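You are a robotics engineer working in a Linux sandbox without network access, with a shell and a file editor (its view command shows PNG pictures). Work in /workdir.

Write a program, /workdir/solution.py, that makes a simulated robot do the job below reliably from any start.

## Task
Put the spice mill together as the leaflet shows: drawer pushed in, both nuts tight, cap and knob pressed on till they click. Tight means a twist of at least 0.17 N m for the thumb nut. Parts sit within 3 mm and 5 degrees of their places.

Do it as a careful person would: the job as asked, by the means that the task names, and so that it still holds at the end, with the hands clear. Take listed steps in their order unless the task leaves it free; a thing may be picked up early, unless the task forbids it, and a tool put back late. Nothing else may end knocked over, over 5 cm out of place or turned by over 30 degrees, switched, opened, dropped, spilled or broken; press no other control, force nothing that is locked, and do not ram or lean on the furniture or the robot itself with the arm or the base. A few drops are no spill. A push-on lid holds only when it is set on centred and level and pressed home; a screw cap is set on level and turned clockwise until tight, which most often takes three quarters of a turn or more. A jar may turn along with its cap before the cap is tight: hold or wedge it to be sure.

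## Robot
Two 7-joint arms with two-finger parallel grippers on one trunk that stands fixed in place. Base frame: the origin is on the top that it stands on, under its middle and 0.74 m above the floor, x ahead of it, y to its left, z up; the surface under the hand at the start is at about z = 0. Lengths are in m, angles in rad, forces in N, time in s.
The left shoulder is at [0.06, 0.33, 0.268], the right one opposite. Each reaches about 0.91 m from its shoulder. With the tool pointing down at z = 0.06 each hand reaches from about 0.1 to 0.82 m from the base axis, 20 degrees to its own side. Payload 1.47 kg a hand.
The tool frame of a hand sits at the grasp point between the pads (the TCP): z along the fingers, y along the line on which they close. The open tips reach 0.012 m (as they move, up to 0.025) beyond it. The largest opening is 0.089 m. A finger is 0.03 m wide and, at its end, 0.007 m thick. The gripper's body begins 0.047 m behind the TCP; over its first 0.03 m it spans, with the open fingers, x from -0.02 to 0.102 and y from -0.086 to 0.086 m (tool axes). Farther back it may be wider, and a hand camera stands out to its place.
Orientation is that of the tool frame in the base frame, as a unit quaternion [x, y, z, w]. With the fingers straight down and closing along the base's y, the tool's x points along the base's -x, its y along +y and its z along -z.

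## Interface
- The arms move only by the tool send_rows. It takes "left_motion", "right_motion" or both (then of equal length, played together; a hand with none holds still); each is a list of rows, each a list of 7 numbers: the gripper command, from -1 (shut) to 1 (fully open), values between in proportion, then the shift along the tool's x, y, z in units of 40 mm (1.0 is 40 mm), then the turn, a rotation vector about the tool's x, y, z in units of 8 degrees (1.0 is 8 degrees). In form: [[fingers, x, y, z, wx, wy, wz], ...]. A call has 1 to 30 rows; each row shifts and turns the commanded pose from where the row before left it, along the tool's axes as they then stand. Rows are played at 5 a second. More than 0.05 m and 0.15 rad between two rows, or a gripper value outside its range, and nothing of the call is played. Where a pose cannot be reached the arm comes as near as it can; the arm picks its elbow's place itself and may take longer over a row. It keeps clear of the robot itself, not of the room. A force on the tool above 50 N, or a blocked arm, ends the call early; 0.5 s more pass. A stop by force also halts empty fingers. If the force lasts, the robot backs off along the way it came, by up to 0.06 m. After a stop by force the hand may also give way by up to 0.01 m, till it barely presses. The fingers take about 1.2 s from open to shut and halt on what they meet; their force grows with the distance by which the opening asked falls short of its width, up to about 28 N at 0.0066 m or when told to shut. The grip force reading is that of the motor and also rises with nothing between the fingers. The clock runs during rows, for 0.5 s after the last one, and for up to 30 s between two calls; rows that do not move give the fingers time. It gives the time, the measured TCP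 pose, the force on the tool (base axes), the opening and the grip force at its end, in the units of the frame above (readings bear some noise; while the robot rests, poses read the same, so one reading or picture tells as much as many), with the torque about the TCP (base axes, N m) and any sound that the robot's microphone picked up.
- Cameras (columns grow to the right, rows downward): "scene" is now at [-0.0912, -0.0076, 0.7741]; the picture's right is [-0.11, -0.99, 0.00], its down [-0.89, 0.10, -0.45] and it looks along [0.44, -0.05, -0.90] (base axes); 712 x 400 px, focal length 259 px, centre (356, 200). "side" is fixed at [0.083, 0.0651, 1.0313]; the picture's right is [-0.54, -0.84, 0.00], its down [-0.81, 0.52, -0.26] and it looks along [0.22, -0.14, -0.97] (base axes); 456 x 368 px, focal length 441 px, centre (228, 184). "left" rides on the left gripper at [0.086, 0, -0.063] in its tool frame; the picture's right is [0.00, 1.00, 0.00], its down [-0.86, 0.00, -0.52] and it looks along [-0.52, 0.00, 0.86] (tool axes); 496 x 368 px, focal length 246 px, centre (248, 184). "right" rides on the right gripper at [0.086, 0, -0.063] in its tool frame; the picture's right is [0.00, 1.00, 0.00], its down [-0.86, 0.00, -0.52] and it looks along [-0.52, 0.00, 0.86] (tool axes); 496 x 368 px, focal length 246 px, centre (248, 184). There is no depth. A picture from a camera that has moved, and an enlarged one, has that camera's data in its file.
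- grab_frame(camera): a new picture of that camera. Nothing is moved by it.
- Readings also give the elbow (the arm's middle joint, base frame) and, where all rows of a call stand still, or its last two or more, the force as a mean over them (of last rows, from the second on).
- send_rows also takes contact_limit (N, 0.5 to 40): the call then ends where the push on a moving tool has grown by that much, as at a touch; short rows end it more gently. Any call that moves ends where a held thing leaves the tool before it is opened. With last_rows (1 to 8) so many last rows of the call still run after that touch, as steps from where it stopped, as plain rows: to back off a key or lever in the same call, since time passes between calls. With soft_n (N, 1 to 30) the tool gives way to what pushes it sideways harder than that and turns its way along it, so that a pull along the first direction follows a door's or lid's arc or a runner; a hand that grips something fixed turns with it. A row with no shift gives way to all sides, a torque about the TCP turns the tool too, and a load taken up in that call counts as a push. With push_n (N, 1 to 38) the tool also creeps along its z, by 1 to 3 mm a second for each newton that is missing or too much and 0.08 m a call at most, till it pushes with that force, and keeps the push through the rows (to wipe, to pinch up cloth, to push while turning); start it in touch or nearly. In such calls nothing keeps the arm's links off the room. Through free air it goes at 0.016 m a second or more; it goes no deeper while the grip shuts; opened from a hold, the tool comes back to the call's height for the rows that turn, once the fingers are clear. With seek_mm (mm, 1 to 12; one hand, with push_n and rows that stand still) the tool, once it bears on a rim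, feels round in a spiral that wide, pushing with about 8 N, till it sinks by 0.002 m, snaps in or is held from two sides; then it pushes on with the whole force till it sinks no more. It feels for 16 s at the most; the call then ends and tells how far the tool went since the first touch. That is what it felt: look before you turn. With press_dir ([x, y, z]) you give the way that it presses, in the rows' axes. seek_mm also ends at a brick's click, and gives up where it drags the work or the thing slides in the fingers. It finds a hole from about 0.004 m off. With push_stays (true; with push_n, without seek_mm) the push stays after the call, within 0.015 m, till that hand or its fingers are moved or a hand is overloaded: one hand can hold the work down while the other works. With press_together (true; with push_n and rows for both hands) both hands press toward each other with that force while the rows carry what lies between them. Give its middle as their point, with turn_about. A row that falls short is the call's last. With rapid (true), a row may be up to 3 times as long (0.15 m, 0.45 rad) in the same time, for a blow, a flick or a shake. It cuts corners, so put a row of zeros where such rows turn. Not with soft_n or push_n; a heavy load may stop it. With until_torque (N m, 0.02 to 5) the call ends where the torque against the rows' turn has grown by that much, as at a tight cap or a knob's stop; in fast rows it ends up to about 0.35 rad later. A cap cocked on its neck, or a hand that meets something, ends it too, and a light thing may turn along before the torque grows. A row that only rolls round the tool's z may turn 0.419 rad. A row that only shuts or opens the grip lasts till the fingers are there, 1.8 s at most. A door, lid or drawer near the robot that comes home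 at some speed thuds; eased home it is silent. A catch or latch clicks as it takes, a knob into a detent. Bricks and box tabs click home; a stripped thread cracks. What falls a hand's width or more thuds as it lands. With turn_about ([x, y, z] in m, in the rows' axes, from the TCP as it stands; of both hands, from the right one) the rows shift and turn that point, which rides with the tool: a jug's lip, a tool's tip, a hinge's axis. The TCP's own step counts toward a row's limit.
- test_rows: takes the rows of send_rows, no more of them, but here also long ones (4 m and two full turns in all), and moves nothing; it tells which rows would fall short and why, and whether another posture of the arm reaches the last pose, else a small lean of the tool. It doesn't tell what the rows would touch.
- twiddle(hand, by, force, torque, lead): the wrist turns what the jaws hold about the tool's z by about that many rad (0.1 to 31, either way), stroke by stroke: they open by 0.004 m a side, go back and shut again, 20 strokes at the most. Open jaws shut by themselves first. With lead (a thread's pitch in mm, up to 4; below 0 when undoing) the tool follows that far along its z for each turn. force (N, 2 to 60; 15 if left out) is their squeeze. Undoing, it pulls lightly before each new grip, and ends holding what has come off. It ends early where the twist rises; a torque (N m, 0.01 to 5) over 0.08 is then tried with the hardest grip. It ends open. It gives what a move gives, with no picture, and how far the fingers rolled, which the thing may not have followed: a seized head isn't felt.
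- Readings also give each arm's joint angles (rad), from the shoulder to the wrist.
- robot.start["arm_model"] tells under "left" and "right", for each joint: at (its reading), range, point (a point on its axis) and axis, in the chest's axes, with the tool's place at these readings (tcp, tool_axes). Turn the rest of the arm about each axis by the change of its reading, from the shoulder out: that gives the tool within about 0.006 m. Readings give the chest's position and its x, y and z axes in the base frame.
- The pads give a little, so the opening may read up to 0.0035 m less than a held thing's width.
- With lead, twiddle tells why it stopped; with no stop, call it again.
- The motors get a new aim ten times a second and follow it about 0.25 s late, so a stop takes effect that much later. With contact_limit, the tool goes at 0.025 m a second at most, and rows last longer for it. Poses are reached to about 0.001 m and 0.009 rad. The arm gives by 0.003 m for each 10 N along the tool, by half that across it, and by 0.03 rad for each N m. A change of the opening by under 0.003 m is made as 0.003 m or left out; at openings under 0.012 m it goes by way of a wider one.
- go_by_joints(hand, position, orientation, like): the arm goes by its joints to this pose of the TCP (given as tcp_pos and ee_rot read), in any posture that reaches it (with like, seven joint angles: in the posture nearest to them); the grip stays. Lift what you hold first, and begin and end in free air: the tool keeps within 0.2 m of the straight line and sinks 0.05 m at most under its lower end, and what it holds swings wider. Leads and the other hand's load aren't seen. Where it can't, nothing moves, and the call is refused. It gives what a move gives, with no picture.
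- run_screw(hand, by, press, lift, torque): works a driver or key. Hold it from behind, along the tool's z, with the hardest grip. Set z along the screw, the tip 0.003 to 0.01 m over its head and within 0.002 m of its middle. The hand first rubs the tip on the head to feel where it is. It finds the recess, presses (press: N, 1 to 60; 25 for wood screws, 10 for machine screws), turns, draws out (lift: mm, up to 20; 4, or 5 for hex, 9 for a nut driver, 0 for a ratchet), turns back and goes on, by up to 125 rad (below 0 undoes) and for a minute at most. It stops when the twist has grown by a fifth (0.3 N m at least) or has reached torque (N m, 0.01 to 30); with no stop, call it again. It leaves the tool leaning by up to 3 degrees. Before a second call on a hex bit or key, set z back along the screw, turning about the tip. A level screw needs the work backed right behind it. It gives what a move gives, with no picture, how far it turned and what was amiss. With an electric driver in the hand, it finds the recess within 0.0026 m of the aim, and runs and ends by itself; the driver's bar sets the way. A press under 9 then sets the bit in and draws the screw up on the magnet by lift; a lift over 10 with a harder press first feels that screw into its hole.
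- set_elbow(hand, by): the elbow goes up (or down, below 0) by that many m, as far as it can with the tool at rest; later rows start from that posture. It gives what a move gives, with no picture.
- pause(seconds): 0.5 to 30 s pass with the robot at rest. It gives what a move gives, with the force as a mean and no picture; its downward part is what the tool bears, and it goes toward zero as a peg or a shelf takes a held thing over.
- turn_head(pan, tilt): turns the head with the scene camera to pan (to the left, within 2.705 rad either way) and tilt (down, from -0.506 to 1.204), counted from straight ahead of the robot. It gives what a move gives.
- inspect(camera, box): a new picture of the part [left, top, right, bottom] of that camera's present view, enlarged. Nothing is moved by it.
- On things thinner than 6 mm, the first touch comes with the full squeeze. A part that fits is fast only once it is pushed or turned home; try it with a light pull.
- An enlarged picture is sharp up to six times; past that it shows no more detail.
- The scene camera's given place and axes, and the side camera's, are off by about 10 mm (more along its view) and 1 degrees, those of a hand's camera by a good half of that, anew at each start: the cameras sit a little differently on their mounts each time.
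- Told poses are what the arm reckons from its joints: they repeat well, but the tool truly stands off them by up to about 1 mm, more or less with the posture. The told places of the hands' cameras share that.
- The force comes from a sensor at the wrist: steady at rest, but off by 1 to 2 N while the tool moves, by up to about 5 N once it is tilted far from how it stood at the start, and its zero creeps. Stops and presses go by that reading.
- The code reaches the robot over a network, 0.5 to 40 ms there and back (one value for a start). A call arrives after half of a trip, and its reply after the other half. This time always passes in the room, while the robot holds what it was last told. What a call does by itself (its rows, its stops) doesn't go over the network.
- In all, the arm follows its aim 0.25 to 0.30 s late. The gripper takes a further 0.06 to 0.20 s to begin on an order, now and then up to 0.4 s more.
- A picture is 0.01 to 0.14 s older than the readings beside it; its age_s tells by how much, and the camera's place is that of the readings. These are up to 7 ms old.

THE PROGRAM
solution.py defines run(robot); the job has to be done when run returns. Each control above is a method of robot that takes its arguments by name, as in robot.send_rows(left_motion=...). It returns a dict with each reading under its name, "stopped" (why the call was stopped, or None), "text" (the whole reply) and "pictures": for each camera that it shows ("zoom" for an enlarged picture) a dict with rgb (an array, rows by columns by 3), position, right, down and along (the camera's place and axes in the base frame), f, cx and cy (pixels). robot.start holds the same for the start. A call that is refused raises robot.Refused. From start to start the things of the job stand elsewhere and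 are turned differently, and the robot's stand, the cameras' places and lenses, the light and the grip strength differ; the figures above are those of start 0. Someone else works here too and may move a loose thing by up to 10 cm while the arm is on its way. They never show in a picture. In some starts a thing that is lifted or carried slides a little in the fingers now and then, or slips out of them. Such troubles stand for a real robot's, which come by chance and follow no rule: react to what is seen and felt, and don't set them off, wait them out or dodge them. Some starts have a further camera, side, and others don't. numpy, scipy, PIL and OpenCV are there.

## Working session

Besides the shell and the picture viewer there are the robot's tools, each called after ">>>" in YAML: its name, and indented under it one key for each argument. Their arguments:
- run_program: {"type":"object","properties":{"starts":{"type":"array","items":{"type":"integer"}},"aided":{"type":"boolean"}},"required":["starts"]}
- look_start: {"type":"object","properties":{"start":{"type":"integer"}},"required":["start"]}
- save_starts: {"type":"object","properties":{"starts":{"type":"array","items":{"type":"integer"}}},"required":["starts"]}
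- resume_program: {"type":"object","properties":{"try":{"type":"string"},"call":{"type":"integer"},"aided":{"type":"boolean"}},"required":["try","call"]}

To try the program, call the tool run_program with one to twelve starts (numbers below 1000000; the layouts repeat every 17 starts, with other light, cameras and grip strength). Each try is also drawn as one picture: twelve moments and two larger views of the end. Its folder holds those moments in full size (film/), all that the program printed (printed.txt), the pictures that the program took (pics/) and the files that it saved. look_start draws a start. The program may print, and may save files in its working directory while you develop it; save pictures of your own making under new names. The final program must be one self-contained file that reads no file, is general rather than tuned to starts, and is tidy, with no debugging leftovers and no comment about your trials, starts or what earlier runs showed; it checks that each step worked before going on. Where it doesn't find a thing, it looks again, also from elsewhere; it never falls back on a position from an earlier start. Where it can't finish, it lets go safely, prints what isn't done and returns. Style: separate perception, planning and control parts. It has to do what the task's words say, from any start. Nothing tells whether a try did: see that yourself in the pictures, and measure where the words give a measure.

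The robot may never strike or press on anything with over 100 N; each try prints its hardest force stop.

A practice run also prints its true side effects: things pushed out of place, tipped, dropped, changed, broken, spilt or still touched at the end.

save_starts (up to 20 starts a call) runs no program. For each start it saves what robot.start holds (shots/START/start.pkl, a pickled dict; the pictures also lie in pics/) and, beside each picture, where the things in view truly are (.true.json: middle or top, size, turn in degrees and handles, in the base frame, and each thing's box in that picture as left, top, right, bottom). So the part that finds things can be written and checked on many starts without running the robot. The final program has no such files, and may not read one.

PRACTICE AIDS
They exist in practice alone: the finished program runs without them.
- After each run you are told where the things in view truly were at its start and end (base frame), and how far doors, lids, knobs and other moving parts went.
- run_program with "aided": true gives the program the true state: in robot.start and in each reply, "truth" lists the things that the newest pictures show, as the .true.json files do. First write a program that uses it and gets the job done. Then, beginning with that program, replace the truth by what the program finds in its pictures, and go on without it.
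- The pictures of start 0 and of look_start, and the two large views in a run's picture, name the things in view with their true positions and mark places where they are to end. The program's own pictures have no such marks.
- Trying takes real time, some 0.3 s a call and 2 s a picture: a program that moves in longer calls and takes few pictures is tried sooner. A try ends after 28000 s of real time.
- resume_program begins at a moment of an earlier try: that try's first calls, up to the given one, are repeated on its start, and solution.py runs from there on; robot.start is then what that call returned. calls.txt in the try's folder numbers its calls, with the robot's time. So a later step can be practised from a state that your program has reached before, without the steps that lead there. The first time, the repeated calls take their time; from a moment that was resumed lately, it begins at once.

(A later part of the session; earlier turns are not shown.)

View /tmp/m.png

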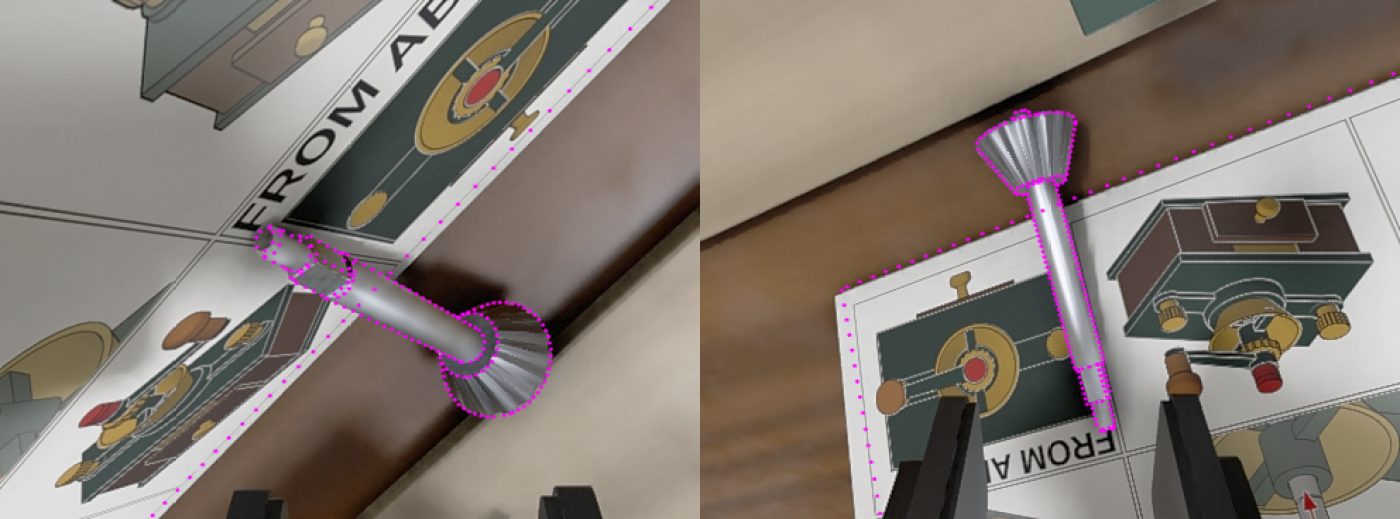

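```bash
cd /workdir && dev/L 039_start9 'put the spindle in' 170 | grep -v "^\[[0-9 ]*\] mill" | head -120
```

```text
[227 340] STEP put the spindle in cpu 69
[237 352] examine spindle 0.60 at [451.1 253.5 19.4] E[-0.9 0.5 -0.6] tilt 100.6/101 yaw -32.0 merit 36 1.7s
[237 352] mounting spindle w10 take(l t26 az42 o18 [471.1 271.5 33.9]) leave(l t75 az44 o22 [366.4 0.7 141.3]) c3.8 5.0s
[244 368] confirm spindle 0.70 at [451.4 253.6 19.2] E[-0.6 0.6 -0.8] tilt 100.3/101 yaw -32.0 len 296 moved [0.3 0.1 -0.2]
[246 373] feel (4, 0.0035) touch off [0.1 -0. 5.] dF [1.2 0.1 1.]
[246 373] PRINT Trying to put the spindle in: the hand met something on its way.
[291 410] examine spindle 0.62 at [451.1 253.5 19.5] E[-0.9 0.5 -0.5] tilt 100.4/101 yaw -32.0 merit 35 1.6s
[291 410] mounting spindle w10 take(l t25 az-138 o18 [471.1 271.5 34.]) leave(l t75 az-166 o22 [361.5 9.4 141.3]) c4.0 2.0s
[296 417] confirm spindle 0.62 at [450.8 253.7 19.5] E[-1.2 0.7 -0.5] tilt 101.2/101 yaw -32.0 len 305 moved [-0.3 0.2 0.1]
[297 419] feel (4, 0.005) free off [-1.1 0. 0.1] dF [0.6 0.2 0.3]
[298 422] feel (4, 0.0035) touch off [0.2 0.5 5.6] dF [0. 0.1 -0.1]
[298 422] PRINT Trying to put the spindle in: the hand met something on its way.
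[343 461] examine spindle 0.64 at [450.9 253.5 19.4] E[-1.1 0.5 -0.6] tilt 100.6/101 yaw -32.0 merit 35 1.9s
[343 461] mounting spindle w10 take(l t18 az42 o18 [460.2 255. 37.4]) leave(l t90 az22 o22 [360.9 9.2 122.]) c5.7 2.3s
[349 473] confirm spindle 0.70 at [451.1 253.3 19.1] E[-0.9 0.3 -0.9] tilt 100.3/101 yaw -32.0 len 309 moved [0.2 -0.2 -0.3]
[351 479] feel (4, 0.0035) touch off [-0.1 -0.2 1.8] dF [-0.4 0.5 0.7]
[352 481] shut 10.0 -32.0
[360 491] load spindle 0.64 at [380.3 14.5 192.6] E[-1.7 -0.5 -0.4] tilt 0.7/0 yaw -147.0 moved [0.5 0.1 0.] [-0.1 0.4 0.1]
[364 499] feel (3.0,) touch off [-0.1 -0.4 2.] dF [0.4 0.3 1.6]
[378 519] inspect spindle 0.72 case-frame [0.5 0.1 50.6] E[-0.3 0.6 -0.9] tilt 0.3/0 yaw -146.0
[378 519] STEP put the burr ring in cpu 89
[388 530] examine burr ring 0.76 at [425.7 327.5 24.3] E[-1.3 0.5 -0.7] merit 24 1.0s
[388 530] mounting burr ring w55 take(l t30 az5 o71 [427.6 327.6 53.6]) leave(l t30 az-121 o63 [379.5 12.3 115.7]) c3.0 10.4s
[394 550] confirm burr ring 0.83 at [426. 327.4 24.3] E[-1. 0.4 -0.7] len 317 moved [0.3 -0.1 -0.]
[396 555] feel (4, 0.0035) free off [0.2 0.6 -0.9] dF [0. 0. -0.4]
[397 557] shut 54.8
[404 565] load burr ring 0.68 at [380.2 13.7 229.3] E[0.2 0.7 -0.7] tilt 0.8/1 moved [1.3 0.2 2.7] [-0.1 -0.8 0.2]
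[409 580] feel (3.0,) touch off [-1. -2.2 17.5] dF [0.9 0.2 1.5]
[412 584] feel (3.0,) touch off [0.4 -0.1 1.6] dF [0.1 -0.6 1.7]
[425 599] inspect burr ring 0.85 case-frame [0.2 0.1 62.3] E[0.3 0.5 -0.3] tilt 1.0/0
[425 599] inspect spindle 0.85 case-frame [0.4 0.1 51.1] E[-0.4 0.5 -0.4] tilt 0.3/0 yaw -146.0
[425 599] STEP put the hopper on cpu 102
[436 612] examine hopper 0.72 at [245.7 263.8 37.7] E[-0.3 -0.2 -0.3] dyaw 0.2 merit 48
[436 612] mounting hopper w23 take(r t0 az6 o31 [245.7 263.8 74.5]) leave(r t0 az14 o31 [380.3 13.9 152.5]) c2.1 12.4s
[447 640] confirm hopper 0.68 at [245.1 263.7 37.7] E[-0.9 -0.3 -0.3] dyaw 0.3 len 1125 moved [-0.6 -0.2 0.]
[450 647] shut 0.0 -146.0
[450 647] PRINT Trying to put the hopper on: the fingers did not shut on the part.
[496 697] examine hopper 0.57 at [248.5 164. 37.7] E[-0.5 -1. -0.3] dyaw -0.4 merit 40 1.7s
[496 697] mounting hopper w23 take(r t0 az5 o31 [248.5 164. 75.6]) leave(r t0 az14 o31 [380.3 13.9 153.7]) c1.3 1.5s
[501 705] confirm hopper 0.71 at [247.9 164.8 37.7] E[-1.1 -0.2 -0.3] dyaw -0.3 len 1112 moved [-0.6 0.7 0.]
[504 712] shut 21.3
[512 720] load hopper 0.72 at [380.3 13.8 244.6] E[-0.7 -0.2 1.6] tilt 0.3/0 dyaw 0.2 moved [-0. 0.1 1.2] [0.2 0. 0.1]
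[517 732] feel (3.0,) free off [0.1 0. 1.6] dF [0.1 0. 0.1]
[518 733] feel () free off [0.6 -0.5 1.2] dF [0.4 0.1 0.1]
[519 736] feel (3.0,) touch off [-0.2 -0.5 3.9] dF [-0.3 0. 0.]
[536 756] inspect hopper 0.73 case-frame [0.4 0.1 78.5] E[-0.7 0.3 0.2] tilt 0.3/0 dyaw 0.3
[536 756] inspect spindle 0.73 case-frame [0.4 0.1 51.1] E[-0.9 0. -0.4] tilt 0.3/0 yaw -146.0
[536 756] STEP start the first nut cpu 129
[551 778] examine thumb nut 0.56 at [191.3 136.8 22.9] E[0.3 0.8 -0.1] merit 18 1.0s
[551 778] mounting thumb nut w23 take(r t0 az77 o39 [191.3 136.8 44.5]) leave(r t0 az134 o35 [380.9 87.7 128.3] roll4.1) c0.9 3.0s
[559 794] confirm thumb nut 0.49 at [191.5 136.3 22.9] E[0.5 0.3 -0.1] len 137 moved [0.2 -0.5 0.]
[562 801] shut 23.5
[569 807] load thumb nut 0.25 at [382.6 85.5 164.4] E[-0.4 0.5 1.4] moved [-2.9 -0.1 -1.4] [-0.3 0.2 0.1] 1.4s
[569 807] PRINT Trying to start the first nut: the thumb nut does not lie well in the fingers.
[623 863] examine thumb nut 0.73 at [191.7 134.8 25.2] E[0.7 0.8 2.2] tilt 1.5/0 merit 26 1.1s
[623 863] mounting thumb nut w23 take(r t1 az74 o39 [191.2 135.1 47.9]) leave(r t0 az134 o35 [380.9 87.7 129.4] roll4.1) c0.9 2.6s
[630 877] confirm thumb nut 0.72 at [192. 134.6 25.2] E[1. 0.6 2.2] tilt 1.3/0 len 137 moved [0.3 -0.2 0.]
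[633 884] shut 23.5
[635 886] STOP stopped in row 3 (right hand): the held thing left the tool; the commanded pose is now the measured one
[635 886] PRINT Trying to start the first nut: the thumb nut slipped out of the fingers.
[677 929] DRIFT [0.41, 0.13, 0.98, 2.3, -0.44, 0.7, -1.82] wanted [1.38, 0.07, 0.0, 2.31, -0.29, 0.67, -1.93] r t12 az-158 o0 [172. 125.4 126.8]
[679 930] examine thumb nut 0.70 at [192.5 133.7 25.] E[0.5 0.7 2.] tilt 2.0/0 merit 25 1.1s
[679 930] mounting thumb nut w23 take(r t2 az70 o39 [192.5 134.5 46.6]) leave(r t0 az134 o35 [380.9 87.7 128.3] roll4.1) c0.9 2.9s
[684 941] confirm thumb nut 0.71 at [192.7 133.7 25.1] E[0.7 0.7 2.1] tilt 1.5/0 len 137 moved [0.2 -0. 0.2]
[687 947] shut 23.5
[694 954] load thumb nut 0.49 at [380.7 87.9 162.8] E[-0.3 0.9 1.8] tilt 0.1/2 moved [0. 0. 0.] [0. 0.1 0.]
[697 959] feel (4, 0.005) free off [-0.1 -0. -1.2] dF [0. 0. -0.2]
[698 960] feel (3.0,) touch off [0.6 0.5 5.6] dF [-0.1 0.1 1.1]
[700 962] feel (3.0,) free off [-0.8 -0.5 -0.4] dF [0. 0. 0.1]
[701 963] feel (3.0,) touch off [-1.3 -0.1 5.7] dF [0. 0.6 -2.2]
[703 964] feel (3.0,) free off [1.1 0.2 0.8] dF [-0.2 -0.4 -0.3]
[704 966] feel (3.0,) touch off [1.1 -0. 6.7] dF [0.1 0.5 0.8]
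[707 968] feel (3.0,) touch off [-0.8 -0.3 6.8] dF [-0.1 -0.1 0.]
[709 970] feel (3.0,) free off [1.2 0.5 0.9] dF [0.1 -0.1 -0.2]
[710 971] feel (3.0,) touch off [0.4 0. 6.9] dF [-0.4 -0.2 1.]
[713 974] feel (3.0,) touch off [0. -0.1 7.3] dF [-0.3 0.4 0.8]
[716 976] feel (3.0,) touch off [-0.3 0.6 7.4] dF [-0.3 -0.1 0.8]
[718 978] feel (3.0,) free off [0.4 -1.1 -0.3] dF [0.4 -1. -0.5]
[719 979] feel (3.0,) touch off [0.3 -0.7 7.4] dF [-0.4 0. 0.9]
[722 982] feel (3.0,) touch off [1. -0.1 7.4] dF [-0.2 -0.1 0.9]
[724 984] feel (3.0,) touch off [-0.3 1.5 -0.5] dF [-3.4 -0.3 0.1]
[725 985] feel (3.0,) touch off [-0.3 1.5 8.5] dF [-0.3 -0.1 0.9]
[728 988] feel (3.0,) touch off [0.7 0.3 9.5] dF [-0.1 0. 0.8]
[730 989] feel (3.0,) free off [-0.9 -0.6 -0.8] dF [0. 0. 0.3]
[731 990] feel (3.0,) touch off [0.4 -0.3 9.5] dF [-0.2 0.1 0.8]
[734 993] feel (3.0,) touch off [-1. -0.1 9.4] dF [-0.5 -0.3 0.7]
[737 996] feel (3.0,) touch off [0.6 0.4 9.4] dF [0. 0.1 1.]
[739 997] feel (3.0,) free off [0.4 -0.8 -0.5] dF [0. 0.1 0.]
[740 998] feel (3.0,) touch off [0.5 -0.8 9.2] dF [-0.4 -0.3 0.9]
[748 1005] load thumb nut 0.38 at [381.8 87. 162.7] E[-0.2 -1. 5.7] tilt 0.4/3 moved [-0. 0.1 -0.2] [0. -0. 0.1] 1.4s
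[752 1012] feel (3.0,) touch off [-0.3 -1.2 8.6] dF [-0.6 -0.7 0.7]
[754 1013] feel (3.0,) free off [-0.2 0.9 0.7] dF [1.2 3. 0.1]
[755 1014] feel (3.0,) touch off [-0.3 -0.4 10.3] dF [-0.1 -0.3 0.]
[757 1016] feel (3.0,) free off [0.2 1.5 -0.3] dF [0. 0. 0.]
[758 1017] feel (3.0,) touch off [0.3 1.5 10.4] dF [-0.2 0.1 0.9]
[761 1019] feel (3.0,) touch off [0.1 -0.4 10.5] dF [-0.2 0.2 0.6]
[764 1022] feel (3.0,) touch off [-0.1 0.6 10.6] dF [0.1 -0.1 1.]
[767 1025] feel (3.0,) touch off [0.5 -0.5 11.2] dF [-0.3 -0.2 0.9]
[770 1028] feel (3.0,) touch off [-0.4 0.1 10.2] dF [-0.4 -0.1 1.]
[772 1030] feel (3.0,) touch off [0.5 -1.9 -0.4] dF [0.2 -0.3 0.2]
[773 1031] feel (3.0,) touch off [0.5 -1.7 10.5] dF [-0.1 0.1 0.7]
[775 1033] feel (3.0,) free off [1.1 -0.2 0.4] dF [0.1 0. -0.1]
[776 1034] feel (3.0,) touch off [0.8 -0.5 11.7] dF [-0.1 -0.2 0.1]
[778 1036] feel (3.0,) free off [-1.1 1. 0.7] dF [0.1 0.1 -0.1]
[779 1038] feel (3.0,) touch off [-0.4 1.2 12.5] dF [-0.2 -0.2 0.9]
[782 1040] feel (3.0,) touch off [0.2 -0.3 13.2] dF [0.1 0. 1.]
[785 1043] feel (3.0,) touch off [-0. -0.2 13.3] dF [0.1 0. 0.8]
[788 1046] feel (3.0,) touch off [-0.1 0.2 13.5] dF [-0.2 0. 1.]
[791 1048] feel (3.0,) touch off [-0.2 -0.6 13.3] dF [0.1 0.1 0.7]
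[794 1051] feel (3.0,) touch off [-0.3 0.6 13.2] dF [0.1 0. 0.9]
[797 1054] STOP stopped in row 2 (right hand): the held thing left the tool; the commanded pose is now the measured one
[797 1054] PRINT Trying to start the first nut: the thumb nut slipped out of the fingers.
[802 1062] PRINT Not done: start the first nut; tighten the first nut; start the second nut; tighten the second nut; put the setting wheel on; put the crank on; put the c
[802 1062] END cpu 156
```

```bash
cd /workdir && ls dev; cat dev/ed.py; cat dev/loads.py; head -50 dev/plan*.py | cut -c1-220
```

```text
L
a.txt
b.txt
base0.py
base1.py
boot
boot.pkl
boot.py
build.py
col.pkl
col.py
colS.pkl
common.py
corr.pkl
corr_007_start0.pkl
corr_007_start17.pkl
dd.py
dims.py
e1.py
e10.py
e11.py
e2.py
e3.py
e4.py
e5.py
e6.py
e7.py
e8.py
e9.py
ed.py
exp1.py
exp2.py
exp3.py
exp4.py
exp5.py
exp6.py
exp7.py
exp8.py
fitcase.py
fitdims.py
fitfing.py
fitparts.py
hand0.py
hooks.py
loads.py
maps.py
mk.sh
mont.py
p.prof
par.sh
plan.py
surv.py
t.py
t2.py
vis.py
why.py
def edit(p,*pairs):
    p='/workdir/'+p; s=open(p).read()
    for a,b in pairs:
        if isinstance(a,tuple): i=s.index(a[0]); j=s.index(a[1],i) if a[1] else len(s); s=s[:i]+b+s[j:]
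        else:
            assert a in s,(p,a); s=s.replace(a,b)
    open(p,'w').write(s)
exec(open('/workdir/dev/dd.py').read())
import re
for run in sys.argv[1:]:
  for d in sorted(glob.glob(f'/workdir/runs/{run}')):
    seen=set()
    for l in open(d+'/log.txt'):
        m=re.match(r'\[(\d+) \d+\]\s+load (.*?) (-?\d\.\d\d) at \[(.*?)\] E\[(.*?)\]( tilt \S+)?',l)
        if not m or (m[2] in seen and m[2]=='drawer'): continue
        seen.add(m[2])
        th,tool,view,others=load(d+f'/d{int(m[1]):04d}_load.pkl')
        e=np.array(m[5].split(),float); true=np.array(m[4].split(),float)-e; e0=th.middle*1000-true
        t0=time.time(); r=refit_load(th,tool,view,others); e1=th.middle*1000-true
        print(f'{d[-7:]} {m[1]} {m[2][-6:]} prior {norm(e0):.1f} old {m[3]} {norm(e):.1f} new {r:.2f} {norm(e1):.1f}',e1,f'tilt {th.pose.tilt/DEG:.1f}',m[6] or '',f'{time.time()-t0:.1f}s')
from boot import *
K={k.name:k for k in KIND.values()}; K['rest']=REST
def scene_of(l):
    sc=Scene()
    for n,p,R in pickle.load(open(f'/workdir/dev/boot/s{l}.pkl','rb')):
        t=Thing.of(K[n],Pose(p,R)); (sc.mill if t.kind is CASE else sc.loose if t.kind.tips else sc.fixed).append(t)
    T=ds(l)[1]
    for t in sc.fixed[3:]: t.pose.p[2]=t.kind.floor
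    sc.case.pose.p[2]=.012
    if l in(6,8):
        sc.loose=[t for t in sc.loose if t.kind is KNOB and l==8]
        for c in T:
            k=KIND[c['name']]
            if k.tips and not(k is KNOB and l==8): t=Thing.of(k,Pose(R=turn(c['yaw']*DEG*EZ)@turn(c['tilt']*DEG*EX*0))); t.pose.p=np.array(c['centre'])-t.pose.R@t.mesh.middle; sc.loose.append(t)
    for t in sc.loose:
        c=min([x for x in T if KIND[x['name']] is t.kind],key=lambda x:norm(t.middle-x['centre']))
        if judge(t,T)[0]>8 or c['tilt']<1:
            t.pose=Pose(R=turn(c['yaw']*DEG*EZ)@turn(c['tilt']*DEG*EX)); t.pose.p=np.array(c['centre'])-t.pose.R@t.mesh.middle
    for t in sc.loose: t.pose=t.pose.raised(max(0,np.percentile(ground(t.cloud,sc.fixed)-t.cloud[:,2],99)))
    return sc
def top(sc,extra=(),k=520):
    im=np.full((int(.66*k),int(1.1*k),3),255,np.uint8); px=lambda P:np.c_[(.55-P[:,1])*k,(.62-P[:,0])*k].astype(np.int32)
    for t in sc.things:
        col=(225,215,190) if t.kind is CUTTING_BOARD else (170,170,170) if t in sc.fixed else (60,110,60) if t in sc.mill else {DRAWER:(150,100,40),NUT:(200,160,0),CAP:(220,0,0),KNOB:(220,120,60),WHEEL:(255,220,0),HOPPER
        P=px(t.pose(t.mesh.points))
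        for f in t.mesh.faces: cv2.fillConvexPoly(im,P[f],col)
    for tool,boxes in extra:
        for c in tool(boxes.corners): cv2.polylines(im,[cv2.convexHull(px(c))],True,(255,0,255),1)
    return im
def desc(tr):
    a,b=tr.take,tr.leave
    return f"{a.side[0]} w{tr.grasp.width*1000:.0f} take(t{180-a.tool.tilt/DEG:.0f} az{a.tool.yaw/DEG:.0f} o{a.opening*1000:.0f}) leave(t{180-b.tool.tilt/DEG:.0f} az{b.tool.yaw/DEG:.0f} o{b.opening*1000:.0f}) c{tr.cost:.
def run(l):
    sc=scene_of(l); P=Planner(CH,sc); t00=time.time(); print('== layout',l,'case',sc.case.pose.p[:2],round(sc.case.pose.yaw/DEG))
    def timed(tag,f,*a):
        t0=time.time(); r=f(*a); dt=time.time()-t0
        if V or not r or dt>2 or tag[0]!='m' or (isinstance(r,Transfer) and r.cost>2): print('  ',tag,desc(r) if isinstance(r,Transfer) else (r and 'ok'),f'{dt:.1f}s',flush=True)
        return r
    def do(t,tr): t.pose=tr.leave.tool*tr.grasp.pose.inverse()
    def clear(sweep,keep=None):
        for b in P.in_the_way(sweep,[t for t in sc.loose if t is not keep]):
            tr=timed('clear '+b.kind.name,P.shifting,b,True,sweep) or timed('clear lying '+b.kind.name,P.shifting,b,False,sweep)
            if tr: do(b,tr)
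    if not P.drawer_can_go_in(sc.case.pose):
        st=timed('turn',P.turning_case)
        if not st: return
        clear(st.sweep); sc.move_mill(st.sweep[-1][0]*st.grasp.pose.inverse()); print('   case now',sc.case.pose.p[:2],round(sc.case.pose.yaw/DEG),st.side)
    for seat in SEATS:
        t=next(x for x in sc.loose if x.kind is seat.kind); n=seat.kind.name
        for k in range(4):
```

```bash
cd /workdir && sed -n 50,90p dev/plan.py | cut -c1-260; head -12 dev/boot.py | cut -c1-200; cat dev/build.py; cat dev/par.sh
```

```text
        for k in range(4):
            tr=timed('mount '+n,P.mounting,t,seat)
            if tr:
                clear(P.sweep(t.kind,tr.grasp,tr.leave),t); break
            tr=timed('upright '+n+f' {t.pose.tilt/DEG:.0f}',P.shifting,t,True,[]) or timed('lying '+n,P.shifting,t,False,[])
            if not tr: P.leeway=.002; continue
            do(t,tr)
        P.leeway=0; sc.loose.remove(t); t.pose=sc.case.pose*level(seat.place); sc.mill.append(t)
        if seat.kind is DRAWER: timed('mpush',P.pushing)
    timed('mpinch',P.pinching,sc.first(CRANK),sc.first(KNOB)); print('   total',round(time.time()-t00))
V=len(sys.argv)==2
if __name__=='__main__':
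    for l in map(int,sys.argv[1:]): run(l)
"""full un-aided boot: fixtures + calibration, on the data set"""
from dims import *
st=pickle.load(open('/workdir/shots/0/start.pkl','rb')); CH={s:Chain(st['arm_model'][s],Pose([0,0,.268])) for s in('left','right')}
STAT=[Thing(mast_mesh(),Pose())]+[Thing(pedestal_mesh(),Pose([.06,y,0])) for y in(.33,-.33)]
KIND={'mill drawer':DRAWER,'cone spindle':SPINDLE,'burr ring':RING,'mill hopper':HOPPER,'thumb nut':NUT,'setting wheel':WHEEL,'mill crank':CRANK,'spindle cap':CAP,'crank knob':KNOB,'spice mill case':C
def bodies(l,V):
    for v,(t,s,p,o,z) in zip(V,ds(l)[0]):
        P={k:Pose([.30,g*.46,.38],pointing_down(0)) for k,g in(('left',1),('right',-1))}
        if p is not None: P[s]=Pose(*p)
        if t in('head','survey'): v.body=v.body+[x for k in P for x in CH[k].body(CH[k].solve(P[k]))[:5]]
def judge(th,T):
    c=[t for t in T if KIND[t['name']] is th.kind]
"""build.py [final] [key=value ...] [+extra.py]"""
import glob,sys
src='\n\n\n'.join('\n'.join(l for l in open(f).read().rstrip('\n').split('\n') if not l.endswith('# DEV')) for f in sorted(glob.glob('/workdir/src/*.py')))+'\n'
if 'final' not in sys.argv:
    src='import os\nos.environ["OPENBLAS_NUM_THREADS"]="1"\n'+src+'CONFIG='+repr(dict(a.split('=',1) for a in sys.argv[1:] if '=' in a))+'\n'+open('/workdir/dev/hooks.py').read()+''.join(open('/workdir/dev/'+a[1:]).read() for a in sys.argv if a[0]=='+')
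compile(src,'solution.py','exec'); open('/workdir/solution.py','w').write(src); print(src.count('\n'),'lines')
#!/bin/bash
# par.sh script [args]: all 17 layouts on two CPUs
cd /workdir/dev; (python3 $1 0 1 2 3 4 5 6 7 8 > a.txt 2>&1 & python3 $1 9 10 11 12 13 14 15 16 > b.txt 2>&1; wait); cat a.txt b.txt
```

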